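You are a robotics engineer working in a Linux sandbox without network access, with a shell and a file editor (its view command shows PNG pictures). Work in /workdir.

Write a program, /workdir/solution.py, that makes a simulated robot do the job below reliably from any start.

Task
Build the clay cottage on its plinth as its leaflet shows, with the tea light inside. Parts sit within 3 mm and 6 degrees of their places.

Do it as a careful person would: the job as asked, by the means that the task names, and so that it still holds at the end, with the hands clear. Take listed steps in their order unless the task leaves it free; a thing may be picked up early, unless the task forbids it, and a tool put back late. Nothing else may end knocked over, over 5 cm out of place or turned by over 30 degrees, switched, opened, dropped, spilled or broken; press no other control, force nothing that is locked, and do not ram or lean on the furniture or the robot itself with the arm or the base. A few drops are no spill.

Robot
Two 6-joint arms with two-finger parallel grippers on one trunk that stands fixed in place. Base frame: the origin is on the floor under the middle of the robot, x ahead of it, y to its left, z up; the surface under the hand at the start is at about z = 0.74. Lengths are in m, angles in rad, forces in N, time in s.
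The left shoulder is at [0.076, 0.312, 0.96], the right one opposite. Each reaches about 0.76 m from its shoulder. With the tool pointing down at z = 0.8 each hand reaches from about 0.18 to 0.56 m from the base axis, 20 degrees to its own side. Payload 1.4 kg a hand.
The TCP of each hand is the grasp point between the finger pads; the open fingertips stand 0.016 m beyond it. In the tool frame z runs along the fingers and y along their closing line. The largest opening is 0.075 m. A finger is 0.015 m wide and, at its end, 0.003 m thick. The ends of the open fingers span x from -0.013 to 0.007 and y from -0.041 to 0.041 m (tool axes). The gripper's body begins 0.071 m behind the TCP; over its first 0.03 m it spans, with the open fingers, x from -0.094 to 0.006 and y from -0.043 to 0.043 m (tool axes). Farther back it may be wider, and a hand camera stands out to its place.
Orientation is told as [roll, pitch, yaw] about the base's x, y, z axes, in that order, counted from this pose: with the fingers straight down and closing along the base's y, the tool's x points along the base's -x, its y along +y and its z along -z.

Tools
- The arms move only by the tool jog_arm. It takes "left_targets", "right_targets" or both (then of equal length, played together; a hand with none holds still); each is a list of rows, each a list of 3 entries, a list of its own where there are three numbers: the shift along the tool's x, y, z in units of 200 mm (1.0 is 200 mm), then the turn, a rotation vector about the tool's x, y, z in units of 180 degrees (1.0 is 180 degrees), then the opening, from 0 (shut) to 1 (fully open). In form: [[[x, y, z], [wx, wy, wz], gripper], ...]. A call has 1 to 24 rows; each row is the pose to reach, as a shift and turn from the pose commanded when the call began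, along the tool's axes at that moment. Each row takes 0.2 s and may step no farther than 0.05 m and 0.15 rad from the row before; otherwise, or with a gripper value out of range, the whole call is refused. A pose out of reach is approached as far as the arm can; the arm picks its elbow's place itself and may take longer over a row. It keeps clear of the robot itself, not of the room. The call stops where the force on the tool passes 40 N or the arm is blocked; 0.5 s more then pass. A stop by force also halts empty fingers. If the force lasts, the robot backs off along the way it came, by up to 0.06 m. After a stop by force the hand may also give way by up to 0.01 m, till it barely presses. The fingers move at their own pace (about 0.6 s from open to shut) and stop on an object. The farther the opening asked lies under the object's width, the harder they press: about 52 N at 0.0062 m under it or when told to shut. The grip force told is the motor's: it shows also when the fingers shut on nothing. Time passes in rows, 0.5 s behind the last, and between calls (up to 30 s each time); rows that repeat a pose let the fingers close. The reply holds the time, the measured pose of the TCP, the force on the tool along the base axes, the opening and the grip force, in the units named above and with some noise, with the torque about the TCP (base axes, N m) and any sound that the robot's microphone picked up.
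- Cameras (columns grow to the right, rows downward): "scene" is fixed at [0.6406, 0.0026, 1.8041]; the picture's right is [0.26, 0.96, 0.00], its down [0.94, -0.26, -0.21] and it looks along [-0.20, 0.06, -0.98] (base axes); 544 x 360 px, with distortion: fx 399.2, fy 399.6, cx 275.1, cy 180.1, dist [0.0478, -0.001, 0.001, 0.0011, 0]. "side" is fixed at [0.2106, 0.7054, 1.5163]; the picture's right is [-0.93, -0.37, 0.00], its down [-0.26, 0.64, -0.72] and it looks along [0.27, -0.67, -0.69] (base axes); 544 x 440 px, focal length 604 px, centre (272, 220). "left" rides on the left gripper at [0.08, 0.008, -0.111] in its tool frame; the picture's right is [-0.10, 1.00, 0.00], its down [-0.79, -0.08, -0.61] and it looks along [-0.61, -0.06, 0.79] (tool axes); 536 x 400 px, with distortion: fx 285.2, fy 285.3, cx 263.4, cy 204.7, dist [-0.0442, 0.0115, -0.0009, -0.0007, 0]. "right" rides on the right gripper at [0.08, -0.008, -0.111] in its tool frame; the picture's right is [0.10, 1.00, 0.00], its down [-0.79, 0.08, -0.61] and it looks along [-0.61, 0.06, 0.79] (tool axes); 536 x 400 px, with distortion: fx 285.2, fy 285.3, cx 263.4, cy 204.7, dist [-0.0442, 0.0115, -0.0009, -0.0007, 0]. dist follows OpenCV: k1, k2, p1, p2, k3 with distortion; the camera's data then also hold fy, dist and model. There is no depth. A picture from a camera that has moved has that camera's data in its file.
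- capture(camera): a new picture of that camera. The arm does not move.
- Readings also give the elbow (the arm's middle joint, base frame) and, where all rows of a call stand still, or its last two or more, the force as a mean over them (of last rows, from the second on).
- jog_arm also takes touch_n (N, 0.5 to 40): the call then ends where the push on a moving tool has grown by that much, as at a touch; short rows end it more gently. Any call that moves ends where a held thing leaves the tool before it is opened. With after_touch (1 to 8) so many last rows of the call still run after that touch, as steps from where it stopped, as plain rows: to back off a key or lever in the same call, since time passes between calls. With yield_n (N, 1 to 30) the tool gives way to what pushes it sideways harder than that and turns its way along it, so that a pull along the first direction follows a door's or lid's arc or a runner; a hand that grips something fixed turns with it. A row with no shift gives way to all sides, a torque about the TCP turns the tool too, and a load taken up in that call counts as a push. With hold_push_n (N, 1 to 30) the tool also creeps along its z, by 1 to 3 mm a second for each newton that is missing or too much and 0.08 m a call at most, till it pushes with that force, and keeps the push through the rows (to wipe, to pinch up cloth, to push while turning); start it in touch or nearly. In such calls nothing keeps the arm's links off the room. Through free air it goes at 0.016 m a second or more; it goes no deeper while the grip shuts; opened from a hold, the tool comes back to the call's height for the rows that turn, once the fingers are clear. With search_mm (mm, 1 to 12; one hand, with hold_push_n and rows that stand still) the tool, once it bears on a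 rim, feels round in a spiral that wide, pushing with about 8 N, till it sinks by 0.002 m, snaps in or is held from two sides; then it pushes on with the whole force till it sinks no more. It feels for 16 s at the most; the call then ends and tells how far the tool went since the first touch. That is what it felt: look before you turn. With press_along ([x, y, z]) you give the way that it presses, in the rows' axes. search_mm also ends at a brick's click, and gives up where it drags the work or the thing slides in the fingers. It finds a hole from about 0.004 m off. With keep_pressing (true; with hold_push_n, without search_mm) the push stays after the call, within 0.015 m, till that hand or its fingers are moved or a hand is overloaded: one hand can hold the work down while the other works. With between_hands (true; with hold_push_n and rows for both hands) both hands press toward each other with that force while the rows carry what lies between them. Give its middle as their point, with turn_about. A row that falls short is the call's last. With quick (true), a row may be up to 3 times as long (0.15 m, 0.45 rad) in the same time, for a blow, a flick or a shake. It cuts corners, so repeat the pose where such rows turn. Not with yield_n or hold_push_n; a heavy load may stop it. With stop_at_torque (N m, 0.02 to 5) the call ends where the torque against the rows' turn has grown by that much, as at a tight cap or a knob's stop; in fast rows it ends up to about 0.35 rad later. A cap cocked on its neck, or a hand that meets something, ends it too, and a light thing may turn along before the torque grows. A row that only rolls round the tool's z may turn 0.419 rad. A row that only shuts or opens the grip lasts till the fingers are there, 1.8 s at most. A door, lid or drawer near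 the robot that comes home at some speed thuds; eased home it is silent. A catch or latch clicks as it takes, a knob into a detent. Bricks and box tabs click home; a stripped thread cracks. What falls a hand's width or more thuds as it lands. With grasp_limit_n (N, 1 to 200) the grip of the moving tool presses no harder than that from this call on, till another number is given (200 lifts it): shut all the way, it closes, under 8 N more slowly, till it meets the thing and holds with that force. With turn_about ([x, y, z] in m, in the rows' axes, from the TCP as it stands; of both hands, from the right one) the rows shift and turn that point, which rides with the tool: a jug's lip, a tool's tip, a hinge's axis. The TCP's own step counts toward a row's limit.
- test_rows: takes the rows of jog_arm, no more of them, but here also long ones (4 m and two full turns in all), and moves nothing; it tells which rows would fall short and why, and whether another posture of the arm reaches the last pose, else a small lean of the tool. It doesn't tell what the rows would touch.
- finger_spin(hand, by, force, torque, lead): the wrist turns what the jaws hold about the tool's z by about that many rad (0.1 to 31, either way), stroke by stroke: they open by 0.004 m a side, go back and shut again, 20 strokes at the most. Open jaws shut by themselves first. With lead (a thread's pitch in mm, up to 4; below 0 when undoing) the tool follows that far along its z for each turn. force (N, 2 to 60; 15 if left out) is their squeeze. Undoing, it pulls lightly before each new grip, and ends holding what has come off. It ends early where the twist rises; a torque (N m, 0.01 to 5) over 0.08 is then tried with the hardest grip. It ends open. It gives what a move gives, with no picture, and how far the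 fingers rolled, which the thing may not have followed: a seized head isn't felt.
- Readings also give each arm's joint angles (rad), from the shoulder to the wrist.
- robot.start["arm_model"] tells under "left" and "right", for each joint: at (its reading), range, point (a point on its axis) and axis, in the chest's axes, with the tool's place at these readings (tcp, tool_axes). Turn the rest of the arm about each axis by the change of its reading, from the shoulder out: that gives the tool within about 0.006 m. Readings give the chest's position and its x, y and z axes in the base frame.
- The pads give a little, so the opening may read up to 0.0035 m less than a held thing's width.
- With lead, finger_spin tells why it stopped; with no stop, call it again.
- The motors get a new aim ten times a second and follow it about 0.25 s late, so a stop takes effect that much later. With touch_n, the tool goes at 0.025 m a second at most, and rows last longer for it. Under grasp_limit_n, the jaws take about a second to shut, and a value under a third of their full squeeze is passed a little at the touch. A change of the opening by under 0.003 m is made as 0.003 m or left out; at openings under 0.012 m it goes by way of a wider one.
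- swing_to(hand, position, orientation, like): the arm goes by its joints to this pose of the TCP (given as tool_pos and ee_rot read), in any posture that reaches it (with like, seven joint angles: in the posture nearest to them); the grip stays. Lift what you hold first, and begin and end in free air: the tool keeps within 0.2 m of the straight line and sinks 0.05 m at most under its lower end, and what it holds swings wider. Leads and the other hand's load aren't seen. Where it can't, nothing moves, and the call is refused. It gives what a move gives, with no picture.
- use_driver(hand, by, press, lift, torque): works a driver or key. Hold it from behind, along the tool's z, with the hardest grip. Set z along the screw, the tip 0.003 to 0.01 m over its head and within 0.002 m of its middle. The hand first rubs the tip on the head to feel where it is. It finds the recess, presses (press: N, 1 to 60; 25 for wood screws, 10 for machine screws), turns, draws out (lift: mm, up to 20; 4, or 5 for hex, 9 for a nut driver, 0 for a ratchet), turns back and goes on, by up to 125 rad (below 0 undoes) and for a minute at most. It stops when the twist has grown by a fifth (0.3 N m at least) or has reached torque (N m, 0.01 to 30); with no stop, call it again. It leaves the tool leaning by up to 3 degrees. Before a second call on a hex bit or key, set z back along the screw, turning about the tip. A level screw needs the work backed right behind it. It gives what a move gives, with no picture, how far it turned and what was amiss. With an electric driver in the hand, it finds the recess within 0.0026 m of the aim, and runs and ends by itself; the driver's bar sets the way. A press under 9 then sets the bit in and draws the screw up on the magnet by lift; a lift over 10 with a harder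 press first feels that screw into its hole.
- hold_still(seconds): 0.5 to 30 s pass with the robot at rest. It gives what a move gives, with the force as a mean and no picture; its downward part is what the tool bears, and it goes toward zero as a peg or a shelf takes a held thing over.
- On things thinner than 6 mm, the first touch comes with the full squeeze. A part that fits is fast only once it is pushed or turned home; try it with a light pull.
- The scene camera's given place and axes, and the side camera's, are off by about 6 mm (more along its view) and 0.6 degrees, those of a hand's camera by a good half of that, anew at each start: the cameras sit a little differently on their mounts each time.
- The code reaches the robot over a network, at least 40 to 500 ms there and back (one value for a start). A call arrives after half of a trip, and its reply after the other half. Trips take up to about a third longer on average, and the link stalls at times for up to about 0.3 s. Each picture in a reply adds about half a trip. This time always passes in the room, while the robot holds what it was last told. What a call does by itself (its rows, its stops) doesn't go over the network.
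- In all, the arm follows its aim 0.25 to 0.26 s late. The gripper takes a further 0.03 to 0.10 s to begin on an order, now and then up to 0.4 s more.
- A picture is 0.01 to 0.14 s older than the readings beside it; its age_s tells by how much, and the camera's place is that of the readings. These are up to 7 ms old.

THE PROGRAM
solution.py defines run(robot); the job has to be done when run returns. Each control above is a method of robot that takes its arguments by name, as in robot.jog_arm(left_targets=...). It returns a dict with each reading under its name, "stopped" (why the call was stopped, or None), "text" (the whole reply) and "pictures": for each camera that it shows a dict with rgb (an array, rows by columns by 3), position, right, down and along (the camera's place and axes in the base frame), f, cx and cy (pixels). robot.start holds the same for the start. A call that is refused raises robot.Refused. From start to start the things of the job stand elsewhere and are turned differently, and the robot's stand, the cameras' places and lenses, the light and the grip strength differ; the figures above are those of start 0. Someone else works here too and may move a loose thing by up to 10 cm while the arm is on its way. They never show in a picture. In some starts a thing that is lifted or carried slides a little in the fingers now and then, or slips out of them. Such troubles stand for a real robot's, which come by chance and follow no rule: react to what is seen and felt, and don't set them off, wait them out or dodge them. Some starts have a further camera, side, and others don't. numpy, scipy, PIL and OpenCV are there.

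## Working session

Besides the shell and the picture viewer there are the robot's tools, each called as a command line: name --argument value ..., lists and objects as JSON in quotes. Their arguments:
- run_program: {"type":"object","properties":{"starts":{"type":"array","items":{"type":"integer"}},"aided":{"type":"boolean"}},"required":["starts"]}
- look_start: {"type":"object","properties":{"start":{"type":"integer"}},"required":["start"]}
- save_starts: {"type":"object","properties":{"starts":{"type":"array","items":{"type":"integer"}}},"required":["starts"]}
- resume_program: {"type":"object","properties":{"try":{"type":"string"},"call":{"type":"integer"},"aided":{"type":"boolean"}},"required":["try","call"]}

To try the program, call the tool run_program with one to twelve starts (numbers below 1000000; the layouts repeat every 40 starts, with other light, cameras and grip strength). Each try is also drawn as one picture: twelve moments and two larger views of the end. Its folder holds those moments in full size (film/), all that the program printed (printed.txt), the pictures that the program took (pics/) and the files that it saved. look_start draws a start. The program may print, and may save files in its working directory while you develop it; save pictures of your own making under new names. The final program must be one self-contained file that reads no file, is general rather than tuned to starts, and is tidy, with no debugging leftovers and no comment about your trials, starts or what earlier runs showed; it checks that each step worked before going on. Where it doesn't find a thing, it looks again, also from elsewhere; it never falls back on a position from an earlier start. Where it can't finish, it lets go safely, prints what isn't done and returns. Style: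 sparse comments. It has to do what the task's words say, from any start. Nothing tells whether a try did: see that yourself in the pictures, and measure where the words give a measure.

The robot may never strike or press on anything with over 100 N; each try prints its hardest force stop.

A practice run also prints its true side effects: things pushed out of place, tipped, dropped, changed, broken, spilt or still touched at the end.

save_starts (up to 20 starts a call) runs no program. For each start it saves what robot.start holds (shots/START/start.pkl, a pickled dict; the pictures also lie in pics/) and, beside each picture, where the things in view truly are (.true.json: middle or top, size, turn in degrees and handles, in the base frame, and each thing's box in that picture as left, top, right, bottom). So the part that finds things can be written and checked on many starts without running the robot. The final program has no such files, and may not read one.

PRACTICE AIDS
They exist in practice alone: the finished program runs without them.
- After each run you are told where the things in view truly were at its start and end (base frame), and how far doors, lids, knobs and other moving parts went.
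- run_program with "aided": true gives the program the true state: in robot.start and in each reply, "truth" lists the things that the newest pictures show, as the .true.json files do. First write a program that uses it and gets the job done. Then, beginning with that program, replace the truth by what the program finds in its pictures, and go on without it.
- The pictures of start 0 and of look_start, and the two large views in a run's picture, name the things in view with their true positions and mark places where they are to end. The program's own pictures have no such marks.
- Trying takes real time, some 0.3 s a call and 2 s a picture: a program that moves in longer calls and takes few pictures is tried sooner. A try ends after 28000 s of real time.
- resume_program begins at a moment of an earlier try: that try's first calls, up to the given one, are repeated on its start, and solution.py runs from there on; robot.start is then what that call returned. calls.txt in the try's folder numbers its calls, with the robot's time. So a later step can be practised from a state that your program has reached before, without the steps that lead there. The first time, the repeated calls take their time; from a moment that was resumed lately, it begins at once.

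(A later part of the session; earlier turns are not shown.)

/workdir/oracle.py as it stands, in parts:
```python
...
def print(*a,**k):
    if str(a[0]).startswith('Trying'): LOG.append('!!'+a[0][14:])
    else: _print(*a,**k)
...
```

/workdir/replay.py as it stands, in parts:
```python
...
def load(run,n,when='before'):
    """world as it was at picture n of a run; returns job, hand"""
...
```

View /workdir/runs/042_start1024/pics/000_scene.png

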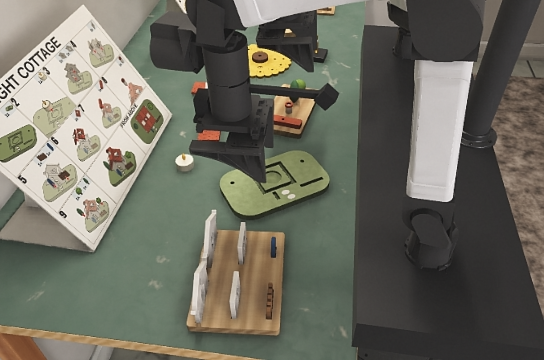

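View /workdir/runs/042_start1024/pics/005_scene.png

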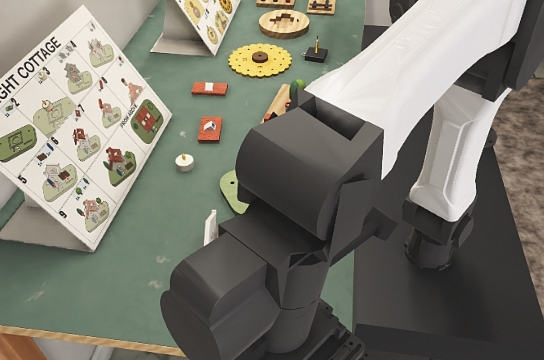

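```bash
cd /workdir; cat runs/042_start1024/pics/005_scene.json; echo; cat src/g_hand.py
```

```text
{"position": [0.2227, 0.7698, 1.4329], "right": [-0.9894, -0.1449, 0.0], "down": [-0.0997, 0.6804, -0.726], "along": [0.1052, -0.7183, -0.6877], "f": 474.2, "cx": 275.1, "cy": 180.1, "fy": 474.7, "dist": [0.0478, -0.001, 0.001, 0.0011, 0], "model": "radial", "age_s": 0.025}


# ---------------------------------------------------------------- moving

CRUISE, STROKE, ARM_PAD = TABLE + 0.1, 0.045, 0.045
LEVEL = np.array([1, 1, 0, 0, 0, 1])
# Per joint: the torque per radian that it lags behind its order, and how far friction lets it lag.
STIFFNESS = np.array([80, 80, 80, 10, 10, 10])
STICKING = np.array([1.8, 6.5, 4, 3, 3, 2.8]) * 1e-3


class Trouble(Exception):
    """A step did not go as planned."""


class TooFar(Trouble):
    """A close look has put a grasp out of reach; nothing needs to be found anew."""


def lifted(q, by):
    """The arm drawn up at the shoulder, with the hand keeping its lean as far as it can."""
    q = q.copy()
    q[1] -= by
    q[3] = min(q[3] + by, UPPER[3] - 0.1)
    return q


def hand_shape(T, opening):
    return [Block(gripper_at(round(opening * 1e4)), T), Block(WRIST, T)]


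def arm_shape(s, q, opening):
    frames = links(s, q)
    return hand_shape(frames[-1], opening) + [Block(model, frames[j]) for j, model in LIMBS.items()]


@functools.lru_cache(maxsize=None)
def padded(model):
    model = copy.copy(model)
    model.hulls = [planes - (0, 0, 0, ARM_PAD) for planes in model.hulls]
    model.bounds = model.bounds[0] - ARM_PAD, model.bounds[1] + ARM_PAD
    return model


def keep_out(blocks):
    """The room that the robot keeps free round an arm."""
    return [Block(padded(block.model), block.T) for block in blocks]


class Hand:
    """One arm with its gripper and camera. Poses are true ones unless they are called orders."""

    def __init__(self, world, side):
        self.world, self.robot, self.side, self.s = world, world.robot, side, SIGN[side]
        start = self.robot.start
        self.tool = Tool(world.filter, self.s, np.delete(start[side + '_joint angles'], 2))
        self.camera = Frame(world.filter, side)
        self.camera.put(self.tool, camera_mount(self.s), spread((2, 2, 4), 0.25))
        self.body = Frame(world.filter, 'gripper', GRIPPER)
        self.body.put(self.tool, np.eye(4), spread(0.03, 0.01))
        self.held, self.width = None, 0.0
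        self.note(start)
        self.order = self.aim = self.read_pose()
        self.grip = self.opening
        self.home = tool_pose(shoulder(self.s) + rz(self.s * 55 * DEG) @ (0.3, 0, 0.03), self.s * 55 * DEG, 10 * DEG)

    def note(self, reply):
        self.tool.read(np.delete(reply[self.side + '_joint angles'], 2))
        self.opening = reply[self.side + '_grip_width']
        self.body.model = gripper_at(round(self.opening * 1e4))

    @property
    def T(self):
        return self.tool.T

    def shape(self):
        return arm_shape(self.s, self.tool.q, self.opening)

    def read_pose(self):
        return links(self.s, self.tool.reading)[-1]

    def trunk_room(self, postures, opening):
        """How far the hand stays from the robot's own body, which the robot judges by its readings."""
        blocks = [block for q in self.tool.readings_for(postures) for block in hand_shape(links(self.s, q)[-1], opening)]
        return Crowd([Block(TRUNK, np.eye(4))], 0).room(blocks)

    def orders_for(self, postures):
        """Orders that lead through true postures, each joint being told a little more for its friction."""
        readings = self.tool.readings_for(postures).clip(LOWER + 0.012, UPPER - 0.012)
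        steps = np.diff([self.tool.reading, *readings], axis=0)
        self.aim = links(self.s, readings[-1])[-1]
        return [links(self.s, q)[-1] for q in readings + STICKING * (steps / STICKING / 0.3).clip(-1, 1)]

    def joints_for(self, T):
        q = solve_joints(self.s, T)
        q = q.clip(LOWER + self.tool.errors[0], UPPER + self.tool.errors[0])
        if norm(difference(links(self.s, q)[-1], T) * (1, 1, 1, 0.1, 0.1, 0.1)) > 0.012:
            raise Trouble(f"a pose is out of the {self.side} arm's reach")
        return q

    def pressing(self, T, point, force):
        """The posture to aim at so that the soft arm, held up at a pose, pushes with a force at a point."""
        q = self.joints_for(T)
        torques = [F[:3, :3] @ axis @ np.cross(point - F[:3, 3], force) for F, axis in zip(links(self.s, q), joint_axes(self.s))]
        return q + torques / STIFFNESS

    def send(self, orders, grips=None):
        """Plays orders as rows. Returns whether all of them ran."""
        grips = grips or [self.grip] * len(orders)
        for first in range(0, len(orders), 24):
            batch = list(zip(orders, grips))[first:first + 24]
            steps = [(log(inv(self.order) @ T), grip) for T, grip in batch]
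            rows = [[(d[:3] / 0.2).tolist(), (d[3:] / np.pi).tolist(), float(np.clip(grip / FULL_OPENING, 0, 1))] for d, grip in steps]
            try:
                reply = self.robot.jog_arm(**{self.side + '_targets': rows})
            except self.robot.Refused as refusal:
                raise Trouble(f'the {self.side} arm refused a move: {refusal}') from None
            self.note(reply)
            whole = not reply['stopped'] and 'out of reach' not in reply['text']
            told, (self.order, self.grip) = [self.order, *orders[first:]], batch[-1]
            if not whole:
                self.order = self.aim = self.read_pose()
            if not reply['stopped'] and (short := re.search(r'\(row (\d+): .*short by ([\d.]+) m', reply['text'])):
                reached, missed = told[int(short[1]) - 1:][:2]
                self.order = between(missed, reached, min(float(short[2]) / (norm((missed - reached)[:3, 3]) + 1e-6), 1))
            if self.held and self.opening < self.width - 0.005:
                part, self.held = self.held, None
                part.lose()
                raise Trouble(f'the {part.kind} slipped out of the fingers')
            if 'other arm' in reply['text'] or reply['stopped']:
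                raise Trouble(f'the {self.side} arm was stopped')
            if not whole:
                return False
        return True

    def towards(self, goals, step):
        """Orders that lead through the goals in straight lines, and that let the arm come to rest after a brisk end."""
        orders = [self.order]
        for goal in goals:
            origin, gap = orders[-1], log(inv(orders[-1]) @ goal)
            swing = np.abs(solve_joints(self.s, goal) - solve_joints(self.s, origin))[:4].max()
            n = int(max(norm(gap[:3]) / step, norm(gap[3:]) / min(0.13, 5 * step), swing / 0.13)) + 1
            orders += [between(origin, goal, (k + 1) / n) for k in range(n)]
        return orders[1:] + [goal] * 2 * bool(swing / n > 0.04)

    def follow(self, postures, step):
        return self.send(self.towards(self.orders_for(postures), step))

    def go(self, *poses, step=0.02):
        return self.follow([self.joints_for(T) for T in poses], step)

    def settle(self, free=True):
        """Learns from where a move has ended what the robot takes its order to be. Large gaps count only in free air."""
        gap = difference(self.read_pose(), self.aim)
        usual = gap.clip(-spread(3, 1), spread(3, 1))
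        self.order = moved(self.order, 0.3 * usual + (gap - usual) * free)

    def lower(self, T, step=0.02):
        """Goes down through what should be free air, a short way at a time."""
        start = self.T
        count = int((start[2, 3] - T[2, 3]) / 0.026) + 1 if start[2, 3] > T[2, 3] else 1
        for k in range(count):
            goal = between(start, T, (k + 1) / count)
            self.go(goal, step=step)
            if self.T[2, 3] > goal[2, 3] + 0.008:
                self.send([self.order] * 3)
            if self.T[2, 3] > goal[2, 3] + 0.01:
                self.go(raised(self.T, 0.01))
                raise Trouble(f'the {self.side} hand came down on something')
            self.settle(False)

        """Moves the fingers, with the arm at ease where it is."""
        self.go(self.T)
        self.send([self.order], [opening])

    def route(self, goal, margin=0.02):
        """Joint waypoints to a posture, over everything that stands in the way."""
        start, rng = self.tool.q, self.world.rng
        crowd = self.world.crowd([self.held], keep_out(self.world.other(self).shape()))
        unknown = Crowd([], CRUISE - margin)

        def room(q):
            gripper, wrist, _, *limbs = arm_shape(self.s, q, self.opening)
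            blocks = [gripper, wrist, *limbs] + ([Block(self.held.model, gripper.T @ self.held.local)] if self.held else [])
            ahead = app(inv(links(self.s, q)[0]) @ gripper.T, (-0.044, 0, -0.1663))[0]
            return gripper.T[:3, 3], np.r_[crowd.rooms(blocks), ahead - 0.04, unknown.room(blocks)]

        ends = [room(start), room(goal)]
        slopes = np.r_[np.full(len(crowd.solids) + 2, 0.15), 0.3]

        @functools.lru_cache(maxsize=None)
        def free(a, b):
            way = np.linspace(a, b, int(np.abs(np.subtract(a, b)) @ (20, 20, 16, 10, 10, 5)) + 2)
            for at, left in map(room, rng.permutation(way)):
                needed = np.minimum(*[had - 0.003 + slopes * norm(at - end) for end, had in ends])
                if np.any(left < needed.clip(max=margin)):
                    return False
            return True

        lifts = sorted(itertools.product((0, 0.1, 0.2, 0.35, 0.5), repeat=2), key=lambda pair: sum(pair) + max(pair))
        ways = [(start, lifted(start, up), lifted(goal, down), goal) for up, down in lifts]
        for _ in range(60):
            via = lifted(start + rng.uniform(0, 1, 6) * (goal - start) + rng.normal(0, 0.25, 6), rng.uniform(0.1, 0.7))
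            up, down = rng.choice((0, 0.1, 0.2, 0.35), 2)
            ways.append((start, lifted(start, up), via.clip(LOWER + 0.3, UPPER - 0.3), lifted(goal, down), goal))
        for way in ways:
            if all(free(tuple(a), tuple(b)) for a, b in zip(way, way[1:]) if norm(b - a) > 0):
                return way

    def travel(self, T, grip=None):
        """Goes to a pose in free air, if there is a way; the other arm makes room if it has to."""
        goal, other = self.joints_for(T), self.world.other(self)
        if T is not self.home and not other.held and Crowd(keep_out(other.shape()), 0).room(arm_shape(self.s, goal, self.opening)) < 0.015:
            other.park()
        way = self.route(goal)
        if way is None and T is not self.home and not other.held:
            other.park()
            way = self.route(goal)
        way = way or self.route(goal, 0.01)
        if way is None:
            return False
        postures = [q for a, b in zip(way, way[1:]) if norm(b - a) > 0
                    for q in np.linspace(a, b, int(np.abs(b - a) @ (14, 14, 12, 8, 8, 7) / 1.5) + 2)[1:]]
        orders = self.towards(self.orders_for(postures or [goal]), 0.04)
        grips = [self.grip if grip is None or k < len(orders) - 3 else grip for k in range(len(orders))]
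        if not self.send(orders, grips) and norm(self.T[:3, 3] - T[:3, 3]) > 0.02:
            raise Trouble(f'the {self.side} arm was stopped on its way')
        self.settle()
        return True

    def reach(self, T, grip=None):
        if not self.travel(T, grip):
            raise Trouble(f'there is no free way for the {self.side} arm')

    def over(self, T, least):
        """A pose with a clear way down to that height over another; at cruising height where the arm reaches so far."""
        crowd, low = self.world.crowd([self.held]), raised(T, least)
        inward = np.r_[(shoulder(self.s) - T[:3, 3])[:2], 0]
        inward /= norm(inward)

        def rooms(at):
            return crowd.rooms(hand_shape(at, self.opening) + ([Block(self.held.model, at @ self.held.local)] if self.held else []))

        rise, had = max(least, CRUISE + 0.02 - T[2, 3] + (0.05 if self.held else 0)), rooms(low) - 0.001
        needed, least_spare = had.clip(max=np.clip(had.min(), 0.003, 0.01)), min(self.tool.solve(low)[1] - 0.01, 0)
        changes = (0, 0), (0, 8), (15, 0), (0, 16), (30, 0), (0, -10), (-20, 0)
        for height, (pull, lean) in itertools.product(np.linspace(rise, least, 4), changes):
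            above = moved(raised(T, height), np.r_[inward * pull * MM, np.cross((0, 0, lean * DEG), inward)])
            way = np.array([between(above, low, share) for share in np.linspace(0, 1, 7)[:-1]])
            spare = self.tool.solve(way)[1]
            if spare[0] > 0.06 and spare.min() > least_spare and rooms(above).min() > 0.015 and all(np.all(rooms(at) > needed) for at in way[1:]):
                return above
        return low

    def withdraw(self):
        """Rises straight out from between things, then on to cruising height."""
        ups = [raised(self.T, height) for height in (0, 0.015, 0.03, STROKE)]
        ups = [T for T in ups if self.tool.solve(T)[1] > -0.05] or ups[:1]
        self.go(ups[-1], step=0.012)
        self.go(self.over(self.T, 0))
        self.settle()

    def park(self):
        if norm(log(inv(self.T) @ self.home) * (1, 1, 1, 0.1, 0.1, 0.1)) > 0.06:
            self.travel(self.home)
```

```bash
cd /workdir; cat > mont2.py <<'E'
import sys
from PIL import Image, ImageDraw
out=sys.argv[1]; fs=sys.argv[2:]
ims=[Image.open(f).convert('RGB').resize((400,300)) for f in fs]
n=4; W=Image.new('RGB',(400*n,300*((len(ims)+n-1)//n)))
for i,(im,f) in enumerate(zip(ims,fs)):
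    ImageDraw.Draw(im).text((3,3),f[-26:],fill=(255,255,0)); W.paste(im,(400*(i%n),300*(i//n)))
W.save(out)
E
python3 mont2.py v/m.png runs/042_start1024/pics/0{06,10,13,15,18,20,23,29,34,37,39,42}_*.png; head -30 runs/042_start1024/calls.txt | cut -c1-200; ls shots | wc -l
```

```text
1 3.8 s jog_arm
2 9.2 s jog_arm
3 10.0 s jog_arm
4 10.0 s capture
5 13.5 s capture
6 19.2 s jog_arm
7 20.6 s jog_arm
8 20.6 s capture
9 25.8 s jog_arm
10 25.9 s capture
11 30.3 s jog_arm
12 30.3 s capture
13 34.8 s jog_arm
14 34.9 s capture
15 38.4 s jog_arm
16 38.5 s capture
17 43.6 s jog_arm
18 43.7 s capture
19 48.9 s jog_arm
20 54.3 s jog_arm
21 56.1 s jog_arm
22 56.1 s capture
23 59.5 s capture
24 65.2 s jog_arm
25 66.6 s jog_arm
26 66.7 s capture
27 71.8 s jog_arm
28 71.8 s capture
29 76.2 s jog_arm
30 76.2 s capture
140
```

View /workdir/v/m.png

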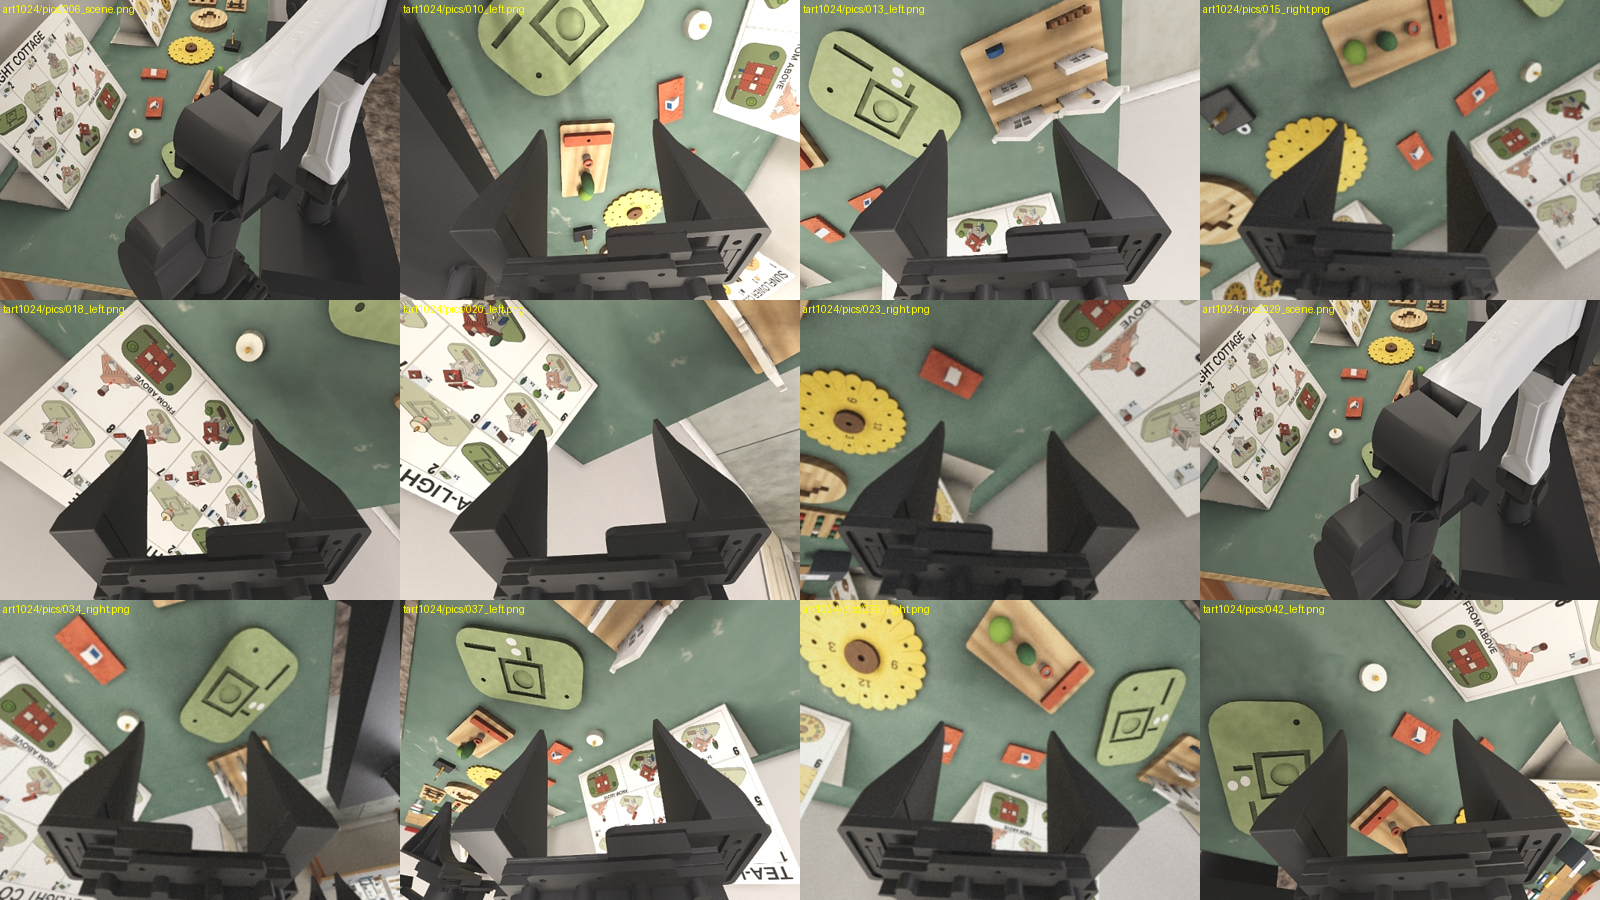

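```bash
cd /workdir; cat > cams.py <<'E'
import json,glob,os,sys,numpy as np
rows={}
for f in glob.glob('shots/*/pics/*scene.json')+glob.glob('runs/*_start*/pics/000_scene.json'):
    if 'true' in f: continue
    s=f.split('/')[1]; s=int(s.split('start')[-1])
    d=json.load(open(f)); rows[s]=(d['position'],d['along'],d['f'],os.path.exists(f.replace('scene','side')))
print(len(rows))
P=np.array([r[0] for r in rows.values()]);A=np.array([r[1] for r in rows.values()])
tilt=np.degrees(np.arccos(-A[:,2]))
print(np.histogram(tilt,bins=np.arange(0,61,5)))
for s,r in sorted(rows.items(),key=lambda kv:kv[1][1][2])[-25:]:
    print(s,s%40,np.round(r[0],2),np.round(r[1],2),r[2],r[3])
E
python3 cams.py; ls shots | sort -n | tr '\n' ' '; ls shots/200 shots/200/*
```

```text
239
(array([ 6, 45, 75, 71, 39,  2,  0,  0,  0,  1,  0,  0]), array([ 0,  5, 10, 15, 20, 25, 30, 35, 40, 45, 50, 55, 60]))
231 31 [0.58 0.35 1.75] [-0.27 -0.24 -0.93] 385.9 True
36 36 [ 0.67 -0.29  2.05] [-0.29  0.23 -0.93] 474.2 True
245 5 [0.24 0.36 1.75] [ 0.17 -0.32 -0.93] 463.8 True
235 35 [ 0.13 -0.28  2.08] [ 0.24  0.28 -0.93] 474.2 True
294 14 [0.68 0.13 1.69] [-0.36 -0.08 -0.93] 332.1 True
151 31 [0.68 0.45 2.08] [-0.26 -0.26 -0.93] 474.2 True
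5 5 [ 0.07 -0.23  2.07] [ 0.28  0.24 -0.93] 474.2 True
31 31 [0.64 0.49 2.07] [-0.24 -0.29 -0.93] 474.2 True
33 33 [-0.02  0.35  2.13] [ 0.29 -0.24 -0.93] 474.2 True
249 9 [ 0.21 -0.2   1.83] [ 0.26  0.28 -0.93] 421.7 True
116 36 [0.   0.06 1.75] [ 0.37 -0.08 -0.93] 460.5 True
272 32 [-0.04  0.2   2.08] [ 0.36 -0.11 -0.92] 474.2 True
250 10 [ 0.24 -0.19  1.78] [ 0.26  0.28 -0.92] 413.6 True
284 4 [ 0.67 -0.3   2.03] [-0.22  0.31 -0.92] 468.9 True
97 17 [0.73 0.28 1.74] [-0.31 -0.23 -0.92] 394.7 True
278 38 [0.11 0.33 1.73] [ 0.25 -0.3  -0.92] 474.2 True
129 9 [ 0.3  -0.27  1.83] [ 0.2   0.35 -0.92] 438.1 True
238 38 [0.08 0.28 1.74] [ 0.31 -0.26 -0.92] 474.2 True
44 4 [0.66 0.37 1.73] [-0.3  -0.27 -0.92] 382.7 True
29 29 [0.03 0.32 2.06] [ 0.34 -0.23 -0.91] 474.2 True
392 32 [0.02 0.27 2.07] [ 0.36 -0.2  -0.91] 474.2 True
47 7 [0.04 0.08 1.74] [ 0.41 -0.1  -0.91] 467.1 True
248 8 [ 0.23 -0.32  1.76] [ 0.19  0.4  -0.9 ] 368.5 True
342 22 [0.07 0.28 1.77] [ 0.35 -0.28 -0.9 ] 474.2 True
1024 24 [0.22 0.77 1.43] [ 0.11 -0.72 -0.69] 474.2 True
0 1 2 3 4 5 6 7 8 9 10 11 12 13 14 15 16 17 18 19 20 21 22 23 24 25 26 27 28 29 30 31 32 33 34 35 36 37 38 39 200 201 202 203 204 205 206 207 208 209 210 211 212 213 214 215 216 217 218 219 220 221 222 223 224 225 226 227 228 229 230 231 232 233 234 235 236 237 238 239 240 241 242 243 244 245 246 247 248 249 250 251 252 253 254 255 256 257 258 259 260 261 262 263 264 265 266 267 268 269 270 271 272 273 274 275 276 277 278 279 280 281 282 283 284 285 286 287 288 289 290 291 292 293 294 295 296 297 298 299 shots/200/start.pkl

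shots/200:
pics
start.pkl

shots/200/pics:
000_left.json
000_left.png
000_left.true.json
000_right.json
000_right.png
000_right.true.json
000_scene.json
000_scene.png
000_scene.true.json
000_side.json
000_side.png
000_side.true.json
```

```bash
cd /workdir; cat src/h_plan.py; sed -n 200,330p src/i_job.py
```

```text
# ---------------------------------------------------------------- choosing grasps and viewpoints

# Per kind, in millimetres and degrees: the point between the pads, the closing line's heading,
# the width there, how far the TCP stays behind that point, and a cost for the less sure holds.
GABLE_PINCHES = [(0, 0, 68, 0, 8, 0, 0), (16, 0, 57, 0, 8, 0, 0.3), (-16, 0, 57, 0, 8, 0, 0.3)]
WEBS = {'plinth': [(0, 12, 0, 56.4, 0), (0, 12, 90, 59.2, 0), (0, 58.5, 0, 19, 0.5), (54, -55, 0, 26.1, 0.7)],
        'slotted board': [(-52, -27.7, 0, 46.1, 0.8), (-52, -66.1, 0, 13.8, 1.2), (-52, 27.5, 0, 45.6, 0.8), (52, 27.5, 0, 45.6, 0.8)],
        'peg board': [(-83, 0, 90, 24.1, 1.3)]}
PINCHES = {
    **{kind: [(x, y, -3.5, yaw + flip, width, 11.5, cost) for flip in (0, 180) for x, y, yaw, width, cost in webs] for kind, webs in WEBS.items()},
    'tea light': [(0, 0, 13, 0, 38, 10, 0), (0, 0, 14, 0, 38, 11, 0.2)],
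    'doorway gable': GABLE_PINCHES,
    'window gable': GABLE_PINCHES,
    'wall': [(x, 0, z, 0, 8, 0, abs(x) / 60 + (z - 45) / 40) for x in (0, -12, 12) for z in (45, 52)],
    'fence': [(x, 0, 30, 0, 7, 1, abs(x) / 50) for x in (0, -11, 11)],
    'door': [(0, 0, 38, 0, 7, 0, 0), (5, 0, 37, 0, 7, 3, 0.4), (-5, 0, 37, 0, 7, 3, 0.4)],
    'roof': [(2, 0, z, yaw, 20, 10.5, cost) for yaw in (0, 180) for z, cost in [(15, 0), (17, 0.5)]] + [
        (0, y, z, yaw, 48.4, 11.5, 0.5 + z / 8 + abs(y) / 60) for yaw in (90, 270) for y in (0, -34, 34) for z in (6, 7.5)],
    'ridge': [(0, y, 16.5, 90, 22, 9, abs(y) / 50) for y in (0, -20, 20)],
    'chimney': [(0, 0, 24, 0, 18.5, 8, 0)],
    'poplar': [(0, 0, 38, 0, 24.5, 6, 0)],
    'round tree': [(0, 0, 26, 0, 32, 7, 0)],
}
# A move sets a part's leading corner off its place by u, v and z, with the part tipped lengthwise and leaning
# crosswise, and pushes it along, across and down. Millimetres, degrees and newtons.
Move = collections.namedtuple('Move', 'u v z tip lean along across down', defaults=(0,) * 5)
# Where a part may catch: the move to wait in, the stages that lead on, the height and the play that show it is through,
# and a matrix that mirrors and turns the moves.
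Gate = collections.namedtuple('Gate', 'hover stages through play side', defaults=(np.inf, np.eye(3)))
HOME = Move(0, 0, 0, down=3)


def across_groove(u, tip, rest):
    """A leaning plate is swept over a groove till its lower edge meets the far side, and is stood up in it."""
    return [[Move(u, -2.5, 7.3, tip, 8), Move(u, -2.5, 7.3, tip, 8, down=2.5), Move(u, 0.4, 6, tip, 8, across=3.5, down=2.5)],
            [Move(u, 0.4, max(rest, 4), tip, 8, across=0.7, down=2.5), Move(u, 0, rest, tip, down=2.5)]]


def along_groove(tip, rest):
    """A tipped part is pushed on till its lower end meets the end of its hollow, and is set level."""
    return [[Move(0.4, 0, rest - 0.5, tip, along=3, down=1.5)], [Move(0.4, 0, rest / 3, 0.6 * tip, along=2.5, down=2), HOME]]


def groove(u, tip, rest):
    return Gate(Move(u, -2.5, 12, tip, 8), across_groove(u, tip, rest) + along_groove(tip, rest), 4)


def hole(depth, play=np.inf):
    return Gate(Move(0, 0, depth + 3), [[Move(0, 0, depth - 5)], [HOME]], depth / 2, play)


# A leaning trunk dips into its hole, is drawn against the far side and stood up.
PLANTING = Gate(Move(0, -3, 12, 0, 14), [[Move(0, -3, 7, 0, 14), Move(0, -3, 7, 0, 14, down=2), Move(0, 0.8, 6, 0, 14, across=1.9, down=2)],
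                                         [Move(0, 0.4, 5, 0, 7, across=1, down=2.5), Move(0, 0, 3, down=2)], [HOME]], 4)
GATES = {
    'tea light': [Gate(Move(-3, 0, 8, 8), [[Move(-3, 0, 2.5, 8), Move(-3, 0, 2.5, 8, down=2)]] + along_groove(8, 2), 2.8)],
    'doorway gable': [groove(-3, 5, 1.6)],
    'window gable': [groove(-3, 5, 1.6)],
    # A wall first passes between the gables; at the end it pushes each gable's foot, which sets them upright.
    'wall': [Gate(Move(-2.5, 0, 68, 8), [[Move(-2.5, 0, 60, 8), Move(1.2, 0, 57, 8)], [Move(0.6, 0, 51, 5.6), Move(0, 0, 45)]], 56),
             Gate(Move(0, -2.5, 12, 0, 8), across_groove(0, 0, 2.5) + [[Move(0.6, 0, 2.5, along=2.2)], [Move(-0.6, 0, 2.5, along=-2.2)], [HOME]], 4)],
    'fence': [groove(-3, 6, 2.9)],
    'door': [groove(-2.5, 8.5, 5)],
    'roof': [Gate(Move(-5, 0, 5), [[Move(-5, 0, 0), Move(-5, 0, 0, down=1.5), Move(0, 0, 0, down=1.5)]], 2.8, 0.7)],
    'ridge': [hole(9, 0.7)],
    'chimney': [hole(8)],
    'poplar': [PLANTING],
    'round tree': [PLANTING],
}
ONTO_TABLE = Gate(Move(0, 0, 8), [[Move(0, 0, -5)]], 7)
TAKE_GAP, LEAVE_GAP = 0.013, 0.008
AWKWARD, HOPELESS = 4.0, 6.5
Plan = collections.namedtuple('Plan', 'cost hand width take base leave')


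def stroke_of(kind):
    return max(STROKE, (GATES[kind][0].hover.z + 11) * MM)


def sole(kind):
    return MODELS[kind].verts[MODELS[kind].verts[:, 2] < 1e-6]


def eased(gate, share):
    """The gate with only a share of its tilts and sweeps."""
    (hover,), *stages = [[Move(*np.multiply(move, share))._replace(z=move.z, down=move.down) for move in stage] for stage in [[gate.hover], *gate.stages]]
    return gate._replace(hover=hover, stages=stages)


def lead(kind, move, side):
    """What a move means: the part's pose from its place, the leading corner, and the force."""
    corner = sole(kind).max(0) * (move.tip > 0, move.lean > 0, 0)
    offset = spot(move.u, move.v, move.z) @ pose(corner, turn(np.array([-move.lean, move.tip, 0]) * DEG)) @ pose(-corner)
    return pose(R=side) @ offset @ pose(R=side.T), side @ corner, side @ (move.along, move.across, -move.down)


def symmetry(kind):
    return np.array([spot(0, 0, 0, yaw) for yaw in range(0, 360, 20 if kind in ROUND else 360 if kind in ('roof', *WEBS) else 180)])


@functools.lru_cache(maxsize=None)
def grasps(kind):
    """Tool poses in the part's frame, with their widths and costs."""
    itself = Crowd([] if kind in WEBS else [Block(MODELS[kind], np.eye(4))], -1)
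    found = [(spot(x, y, z, yaw) @ tool_pose((0, 0, 0), pitch=pitch * DEG) @ spot(0, 0, -depth), width * MM,
              cost + (kind in PLATES) * (max(abs(pitch) - 45, 0) / 12) ** 2)
             for x, y, z, yaw, width, depth, cost in PINCHES[kind] for pitch in np.linspace(-60, 60, 17)
             if kind not in WEBS or -20 < pitch < 40]
    return tuple(map(np.array, zip(*[(G, width, cost) for G, width, cost in found if itself.room(hand_shape(G, width + 0.004)) > 0])))


@functools.lru_cache(maxsize=None)
def scant_holds(kind):
    """Holds that reach farther but only serve to drag a part: flatter, shallower and askew."""
    itself, found = Crowd([Block(MODELS[kind], np.eye(4))], -1), []
    for pinch, skew, back, pitch in itertools.product(PINCHES[kind], (0, -16, 16, -30, 30), (-4, 0, 4, 8), (-45, -30, 0, 30, 45, 51, 54, 57)):
        x, y, z, yaw, width, depth, _ = pinch
        G = spot(x, y, z, yaw + skew) @ spot(-back, 0, 0) @ tool_pose((0, 0, 0), pitch=pitch * DEG) @ spot(0, 0, -depth)
        pads = app(G, np.array([(4 * np.sign(pitch), side * (width / 2 / np.cos(skew * DEG) - 1.5), 12.5) for side in (1, -1)]) * MM)
        if itself.distances(pads).max() < 0 and itself.room(hand_shape(G, (width + 20) * MM)) > 0:
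            found.append((G, width * MM, abs(skew) / 60 + max(back, 0) / 25))
    return tuple(map(np.array, zip(*found)))


def before_trunk(tools):
    return (tools[..., 0, :3] @ WRIST.verts.T).min(-1) + tools[..., 0, 3] - TRUNK.verts[:, 0].max()


def strain(hand, tools, stroke):
    """What it costs an arm to hold tool poses and to rise from them."""
    room = np.minimum(hand.tool.solve(tools)[1], hand.tool.solve(raised(tools, stroke))[1] + 0.04)
    lean = ((np.arcsin(-tools[..., 2, 0].clip(-1, 1)) - 10 * DEG) / (50 * DEG)) ** 2 + tools[..., 2, 1] ** 2
    cramped = (3 * (1 - before_trunk(tools) / 0.045).clip(0) ** 2).clip(max=4)
    return np.where(room > 0.07, lean + cramped + 1.5 * (1 - room / 0.3).clip(0) ** 2, np.inf)


class Stand:
    """A part at one pose, with each grasp in each of the part's symmetric turns."""

    def __init__(self, hands, kind, T, bodies, gap, stroke=STROKE, holds=None):
        self.G, self.widths, self.base_costs = holds or grasps(kind)
        self.hands, self.turns, self.T, self.gap, self.stroke = hands, symmetry(kind), T, gap, stroke
        self.tools = T @ self.turns @ self.G[:, None]
        flat = [body for body in bodies if body.model.mats[0] in (LAWN, WOOD)]
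        self.flat = Crowd(flat, min(app(T, MODELS[kind].verts)[:, 2].min(), TABLE + 0.002))
        self.tall = Crowd([body for body in bodies if body not in flat and body.model is not TRUNK], 0)
        self.closeness = np.full(self.tools.shape[:2], np.nan)

    def costs(self, move=None):
        """Per arm, grasp and turn, with the part and its surroundings moved if a move is given."""
        tools = self.tools if move is None else move @ self.tools
        strains = np.array([strain(hand, tools, self.stroke) for hand in self.hands])
        for g, k in np.argwhere(np.isfinite(strains).any(0) & np.isnan(self.closeness)):
            low, high, top = (hand_shape(raised(self.tools[g, k], h), self.widths[g] + self.gap) for h in (0, 0.02, 0.04))
            room = self.tall.room(low + high + top[:1]) if self.flat.room(low) > 0.0004 else 0
            self.closeness[g, k] = 2 * np.exp(-room / 0.003) + 0.4 * np.exp(-room / 0.015) if room > 0.0012 else np.inf
        costs = strains + np.nan_to_num(self.closeness, nan=np.inf, posinf=np.inf)
        for h, g, k in np.argwhere(np.isfinite(costs) & (before_trunk(tools) < 0.015)):
            hand, way = self.hands[h], np.array([raised(tools[g, k], height) for height in (0, 0.02, self.stroke)])
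            if move is not None or hand.trunk_room(solve_joints(hand.s, way), self.widths[g] + self.gap) < 0:
                costs[h, g, k] = np.inf
        return costs

    def doubts(self):
        """A cost for the grasps that would be out of reach if the part lay a centimetre farther off than it looks."""
        return np.array([2.5 * (solve_joints(hand.s, self.tools)[..., 2] < CRANK + 0.53) for hand in self.hands])


def best_plan(world, takes, target, base, noise=0.0):
    """The cheapest grasp, given what each costs where the part is, that also suits a target on a base."""
    leaves = target.costs()
    total = takes.min(2) + leaves.min(2) + target.base_costs + world.rng.uniform(0, noise, takes.shape[:2])
    h, g = np.unravel_index(total.argmin(), total.shape)
    here, there = target.turns[takes[h, g].argmin()], target.turns[leaves[h, g].argmin()]
    return Plan(total[h, g], world.hands[h], target.widths[g], here @ target.G[g], base, inv(base.T) @ target.T @ there @ inv(here))


def finished_before(kind):
    """The kinds and places of the parts that may be on the plinth when one of this kind comes."""
    kinds = [dict.fromkeys(name.rstrip(' 12') for name in step) for step in STEPS]
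    last = next(k for k, step in enumerate(kinds) if kind in step)
    return [(other, place) for step in kinds[:last + 1] for other in step for place in PLACES[other]]


def viewpoint(world, hands, points, distance, steepness, ignore=(), busy=(), across=np.zeros(3), towards=np.zeros(3)):
    """A hand, and a pose from which its camera sees the points from about that far and that steeply."""
    rng, n, target = world.rng, 4000, points.mean(0)
    busy = [*busy, *(block for hand in world.hands if hand.held for block in hand.shape())]
    options = []
    for hand in hands:
        T = np.tile(np.eye(4), (n, 1, 1))
        T[:, :3, :3] = Rotation.from_euler('xyz', rng.uniform((-25, -45, -180), (25, 20, 180), (n, 3)), degrees=True).as_matrix() @ DOWN
        seen = rng.uniform((-0.5, -0.55, 1), (0.5, -0.15, 1), (n, 3))
        seen *= (rng.uniform(0.85, 1.6, n) * distance / norm(seen))[:, None]
        T[:, :3, 3] = target - np.einsum('nij,nj->ni', T[:, :3, :3], app(hand.camera.local, seen))
        T[0], seen[0] = hand.T, app(inv(hand.camera.T), target)
        eyes = (T @ hand.camera.local)[:, :3, 3]
        rays = (target - eyes) / norm(seen)[:, None]
        q, room = hand.tool.solve(T)
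        cost = ((np.arcsin(-rays[:, 2]) - steepness) / (20 * DEG)) ** 2 + 2 * np.abs(np.log(norm(seen) / distance)) + 1.5 * np.abs(rays @ across)
        cost += 2 * (norm(towards) - rays @ towards) + 0.1 * norm(q - hand.tool.q) + 0.5 * np.abs(seen[:, 0] / seen[:, 2]) - 0.4 * (np.arange(n) == 0)
        usable = (room > 0.12) & (T[:, 2, 3] > CRUISE + 0.02) & (np.abs(seen[:, 0]) < 0.55 * seen[:, 2]) & (np.abs(seen[:, 1] / seen[:, 2] + 0.35) < 0.25)
        options += [(cost[k], hand, T[k], q[k], eyes[k]) for k in np.flatnonzero(usable)]
    crowd, screens = world.crowd(extra=keep_out(busy)), world.crowd(ignore, busy)
    best = np.inf, None, None
    for cost, hand, T, q, eye in sorted(options, key=cheapness):
        if cost > best[0]:
            break
        lines = points + np.linspace(0.04, 0.85, 45)[:, None, None] * (eye - points)
        cost += 4 * np.mean(screens.distances(lines.reshape(-1, 3)).reshape(45, -1).min(0) < 0)
        if cost < best[0]:
            gripper, wrist, _, *limbs = arm_shape(hand.s, q, FULL_OPENING)
            if crowd.room([gripper, wrist, *limbs]) > 0.028:
                best = cost, hand, T
    return best[1:]
        takes, leaves = source.costs().min(2), target.costs().min(2)
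        if part.parent is None:
            takes = takes.clip(max=2.5)
        elif np.isinf(takes.min()):
            takes = 1 + source.costs(pose(0.2 * (shoulder(np.sign(part.T[1, 3])) - part.T[:3, 3]) * (1, 1, 0))).min(2)

        def cost(thing, move):
            total = takes + target.costs(move).min(2) if thing is self.plinth else source.costs(move).min(2) + leaves
            return min((total + source.base_costs).min(), 2 * HOPELESS)
        return cost

    def efforts(self, thing):
        """The costs of all parts that are still to come from a board or to the plinth, as a function of its pose."""
        parts = [part for part in self.parts if part.known and not self.seated(part) and not self.holder(part)]
        efforts = [self.effort(part) for part in parts if thing in (self.plinth, part.parent)]
        return lambda T: np.array([0] + [effort(thing, T @ inv(thing.T)) for effort in efforts])

    def bring_near(self, thing, anyway=False):
        """Slides the plinth or a board to where the arms manage its parts better, loose parts making way. Returns whether it did."""
        rng, efforts, is_plinth = self.world.rng, self.efforts(thing), thing is self.plinth
        now = efforts(thing.T)
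        if now.max() < AWKWARD and not anyway:
            return False
        loose = [part for part in self.riders(None) if part.known and self.takes(part).min() < AWKWARD]
        inward = np.r_[(0.36, 0 if is_plinth else 0.3 * np.sign(thing.T[1, 3])) - thing.T[:2, 3], 0, 0, 0, 0]
        options = [(np.inf if anyway else now.sum() + now.max() - 1.5, np.zeros(6), [], [])]
        for k in range(400):
            scatter = rng.normal(0, spread(45, 30 * is_plinth) * LEVEL)
            by = scatter + inward * rng.uniform(0, 1) if k < 280 else 0.3 * scatter + min(options, key=cheapness)[1]
            way = [Block(thing.model, moved(thing.T, by * share)) for share in (1, 0.75, 0.5, 0.25)]
            clear = all(self.clear_for(thing, block.T, margin, loose) for block, margin in zip(way, (0.014, 0.01, 0.007, 0.003)))
            if clear and norm(by[:3]) > 0.03 * anyway:
                costs, blocking = efforts(way[0].T), [part for part in loose if Crowd(way, 0).room([part]) < 0.02]
                trouble = (12 if is_plinth else 25) * norm(by[:3]) + 1.5 * abs(by[5]) + 3 * len(blocking)
                options.append((costs.sum() + costs.max() + trouble, by, way, blocking))
        for cost, by, way, blocking in sorted(options, key=cheapness)[:20]:
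            if cost < options[0][0] and self.handle_for(thing, by):
                for part in blocking:
                    self.carry(part, self.relay_plan(part, way))
                return self.slide(thing, by)
        return False

    def make_room(self, part):
        """Slides a board or the plinth away from a loose part that it hems in. Returns whether that would help."""
        options = []
        for thing in self.plinth, *self.boards:
            group = [thing, *self.riders(thing)]
            for angle, length in itertools.product(range(0, 360, 30), (0.025, 0.045)):
                by = np.r_[rz(angle * DEG) @ (length, 0, 0), 0, 0, 0]
                if norm((thing.T - part.T)[:2, 3]) < 0.25 and self.clear_for(thing, moved(thing.T, by), 0.005):
                    bodies = [Block(body.model, moved(body.T, by)) if body in group else body for body in self.world.bodies() if body is not part]
                    options.append((Stand(self.hands, part.kind, part.T, bodies, TAKE_GAP).costs().min() + 10 * length, thing, by))
        return any(self.slide(thing, by) for cost, thing, by in sorted(options, key=cheapness) if cost < HOPELESS)

    def put_back(self, board):
        """Slides a board that is empty back to about where it stood. Returns whether it did."""
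        dragged = self.dragged[board]
        if self.riders(board) or norm(dragged[:3]) < 0.036 and abs(dragged[5]) < 18 * DEG:
            return False
        self.locate(board)
        rests = sorted(self.world.rng.normal(0, spread(14, 5) * LEVEL, (80, 6)), key=lambda rest: norm(rest - 0.15 * dragged))
        ways = [rest - dragged for rest in rests if norm(rest[:3]) < 0.03]
        return any(all(self.clear_for(board, moved(board.T, by * share), 0.003) for share in (1, 0.5)) and self.slide(board, by) for by in ways)

    # ------------------------------------------------------------ handling

    def check_reach(self, hand, thing, take):
        if hand.tool.solve(thing.T @ take)[1] < 0.04:
            hand.withdraw()
            raise TooFar(f'the {thing.kind} is harder to reach than it looked')

    def approach(self, hand, thing, take, opening):
        """Comes down on a thing by eye, to a pose in its frame. On part of the way it may be out of sight."""
        def above(height):
            return thing.T @ raised(take, height) if thing.kind in PLATES else raised(thing.T @ take, height)

        hand.reach(hand.over(raised(above(STROKE), -STROKE), STROKE), opening)
        seen = False
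        for height in None, STROKE, 0.022:
            if height:
                hand.lower(above(height))
            found = self.world.look(hand, [thing, thing.parent]).found
            match = found[thing]
            seen = match.good or found[thing.parent].good or seen and (match.edges < 40 or match.fit > 0.45)
            hidden = match.edges <= 40 and (not height or self.troubles[thing] > 1)
            if match.absent or not (seen or hidden):
                self.world.doubted.add(thing.root)
                raise Trouble(f'the {thing.kind} is not where it was')

    def grasp(self, part, plan, gap=TAKE_GAP):
        hand = plan.hand
        self.approach(hand, part, plan.take, plan.width + gap)
        for _ in range(3):
            self.check_reach(hand, part, plan.take)
            hand.lower(part.T @ plan.take, 0.008)
            self.world.look(hand, [part])
            if (error := norm(log(inv(part.T @ plan.take) @ hand.T)[:3])) < 0.002:
                break
        if error > 0.006:
            raise Trouble(f'the {hand.side} hand does not get round the {part.kind}')
        hand.set_grip(0)
        if not -0.005 < hand.opening - plan.width < max(0.003, gap - 0.01):
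            self.release(hand, plan.width, part)
            raise Trouble(f'the fingers missed the {part.kind}')

    def release(self, hand, width, part):
        """Takes the strain off, opens as wide as there is room for, and leaves upwards."""
        crowd = Crowd([body for body in self.world.bodies() if body is not part and body.model.mats[0] not in (LAWN, WOOD)], 0)
        gaps = [gap for gap in (0.012, 0.016, 0.022) if part in self.parts
                and crowd.room([block for h in (0, 0.02) for block in hand_shape(raised(hand.T, h), width + gap)]) > 0.003]
        hand.set_grip(max(width, hand.opening) + max(gaps, default=LEAVE_GAP))
        hand.withdraw()

    def handle_for(self, thing, by):
        """How to hold a thing to slide it so: a loose part by any hold, a base by free grooves or by a part that stands in it."""
        move, options = moved(thing.T, by) @ inv(thing.T), []
        for handle in [thing] + [part for part in self.riders(thing) if thing is not self.plinth or part.kind in PLATES]:
            if thing in self.parts:
                stand = Stand(self.hands, thing.kind, thing.T, self.around(thing), 2 * TAKE_GAP, holds=scant_holds(thing.kind))
            else:
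                stand = self.stand(handle, gap=0.006 if handle is thing else TAKE_GAP)
            total = stand.costs() + stand.costs(move) + stand.base_costs[:, None] + stand.doubts() * (thing in self.parts)
            total += 0 if handle is thing else 15 * norm(handle.local[:2, 3]) + (handle.kind in ROUND)
            h, g, k = np.unravel_index(total.argmin(), total.shape)
            options.append((Plan(total[h, g, k], self.hands[h], stand.widths[g], stand.turns[k] @ stand.G[g], None, None), handle, stand.gap))
        return min((option for option in options if np.isfinite(option[0].cost)), key=lambda option: option[0].cost, default=None)

    def drag(self, hand, thing, by):
        """Moves a held thing over the table in short steps, each with the force that it has shown to need."""
        start, in_hand, weights = thing.T, inv(hand.T) @ thing.T, np.array([1, 1, 0, 0, 0, 0.08])
        length, done, force = norm(by * weights), 0, 2.5
```

save_starts --starts '[1024,5001,12346,23451,34572,45683,56794,67815,78926,89037,190148,291259,392360,493471,594582,695693,796704,897815,998926,100024]'

```text
shots/1024: start.pkl, pics/000_scene.true.json, pics/000_right.true.json, pics/000_left.true.json, pics/000_side.true.json
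shots/5001: start.pkl, pics/000_scene.true.json, pics/000_right.true.json, pics/000_left.true.json, pics/000_side.true.json
shots/12346: start.pkl, pics/000_scene.true.json, pics/000_right.true.json, pics/000_left.true.json, pics/000_side.true.json
shots/23451: start.pkl, pics/000_scene.true.json, pics/000_right.true.json, pics/000_left.true.json, pics/000_side.true.json
shots/34572: start.pkl, pics/000_scene.true.json, pics/000_right.true.json, pics/000_left.true.json, pics/000_side.true.json
shots/45683: start.pkl, pics/000_scene.true.json, pics/000_right.true.json, pics/000_left.true.json, pics/000_side.true.json
shots/56794: start.pkl, pics/000_scene.true.json, pics/000_right.true.json, pics/000_left.true.json, pics/000_side.true.json
shots/67815: start.pkl, pics/000_scene.true.json, pics/000_right.true.json, pics/000_left.true.json, pics/000_side.true.json
shots/78926: start.pkl, pics/000_scene.true.json, pics/000_right.true.json, pics/000_left.true.json, pics/000_side.true.json
shots/89037: start.pkl, pics/000_scene.true.json, pics/000_right.true.json, pics/000_left.true.json, pics/000_side.true.json
shots/190148: start.pkl, pics/000_scene.true.json, pics/000_right.true.json, pics/000_left.true.json, pics/000_side.true.json
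shots/291259: start.pkl, pics/000_scene.true.json, pics/000_right.true.json, pics/000_left.true.json, pics/000_side.true.json
shots/392360: start.pkl, pics/000_scene.true.json, pics/000_right.true.json, pics/000_left.true.json, pics/000_side.true.json
shots/493471: start.pkl, pics/000_scene.true.json, pics/000_right.true.json, pics/000_left.true.json, pics/000_side.true.json
shots/594582: start.pkl, pics/000_scene.true.json, pics/000_right.true.json, pics/000_left.true.json, pics/000_side.true.json
shots/695693: start.pkl, pics/000_scene.true.json, pics/000_right.true.json, pics/000_left.true.json, pics/000_side.true.json
shots/796704: start.pkl, pics/000_scene.true.json, pics/000_right.true.json, pics/000_left.true.json, pics/000_side.true.json
shots/897815: start.pkl, pics/000_scene.true.json, pics/000_right.true.json, pics/000_left.true.json, pics/000_side.true.json
shots/998926: start.pkl, pics/000_scene.true.json, pics/000_right.true.json, pics/000_left.true.json, pics/000_side.true.json
shots/100024: start.pkl, pics/000_scene.true.json, pics/000_right.true.json, pics/000_left.true.json, pics/000_side.true.json
```

save_starts --starts '[2000,2001,2002,2003,2004,2005,2006,2007,2008,2009,2010,2011,2012,2013,2014,2015,2016,2017,2018,2019]'

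```text
shots/2000: start.pkl, pics/000_scene.true.json, pics/000_right.true.json, pics/000_left.true.json, pics/000_side.true.json
shots/2001: start.pkl, pics/000_scene.true.json, pics/000_right.true.json, pics/000_left.true.json, pics/000_side.true.json
shots/2002: start.pkl, pics/000_scene.true.json, pics/000_right.true.json, pics/000_left.true.json, pics/000_side.true.json
shots/2003: start.pkl, pics/000_scene.true.json, pics/000_right.true.json, pics/000_left.true.json, pics/000_side.true.json
shots/2004: start.pkl, pics/000_scene.true.json, pics/000_right.true.json, pics/000_left.true.json, pics/000_side.true.json
shots/2005: start.pkl, pics/000_scene.true.json, pics/000_right.true.json, pics/000_left.true.json, pics/000_side.true.json
shots/2006: start.pkl, pics/000_scene.true.json, pics/000_right.true.json, pics/000_left.true.json, pics/000_side.true.json
shots/2007: start.pkl, pics/000_scene.true.json, pics/000_right.true.json, pics/000_left.true.json, pics/000_side.true.json
shots/2008: start.pkl, pics/000_scene.true.json, pics/000_right.true.json, pics/000_left.true.json, pics/000_side.true.json
shots/2009: start.pkl, pics/000_scene.true.json, pics/000_right.true.json, pics/000_left.true.json, pics/000_side.true.json
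shots/2010: start.pkl, pics/000_scene.true.json, pics/000_right.true.json, pics/000_left.true.json, pics/000_side.true.json
shots/2011: start.pkl, pics/000_scene.true.json, pics/000_right.true.json, pics/000_left.true.json, pics/000_side.true.json
shots/2012: start.pkl, pics/000_scene.true.json, pics/000_right.true.json, pics/000_left.true.json, pics/000_side.true.json
shots/2013: start.pkl, pics/000_scene.true.json, pics/000_right.true.json, pics/000_left.true.json, pics/000_side.true.json
shots/2014: start.pkl, pics/000_scene.true.json, pics/000_right.true.json, pics/000_left.true.json, pics/000_side.true.json
shots/2015: start.pkl, pics/000_scene.true.json, pics/000_right.true.json, pics/000_left.true.json, pics/000_side.true.json
shots/2016: start.pkl, pics/000_scene.true.json, pics/000_right.true.json, pics/000_left.true.json, pics/000_side.true.json
shots/2017: start.pkl, pics/000_scene.true.json, pics/000_right.true.json, pics/000_left.true.json, pics/000_side.true.json
shots/2018: start.pkl, pics/000_scene.true.json, pics/000_right.true.json, pics/000_left.true.json, pics/000_side.true.json
shots/2019: start.pkl, pics/000_scene.true.json, pics/000_right.true.json, pics/000_left.true.json, pics/000_side.true.json
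```

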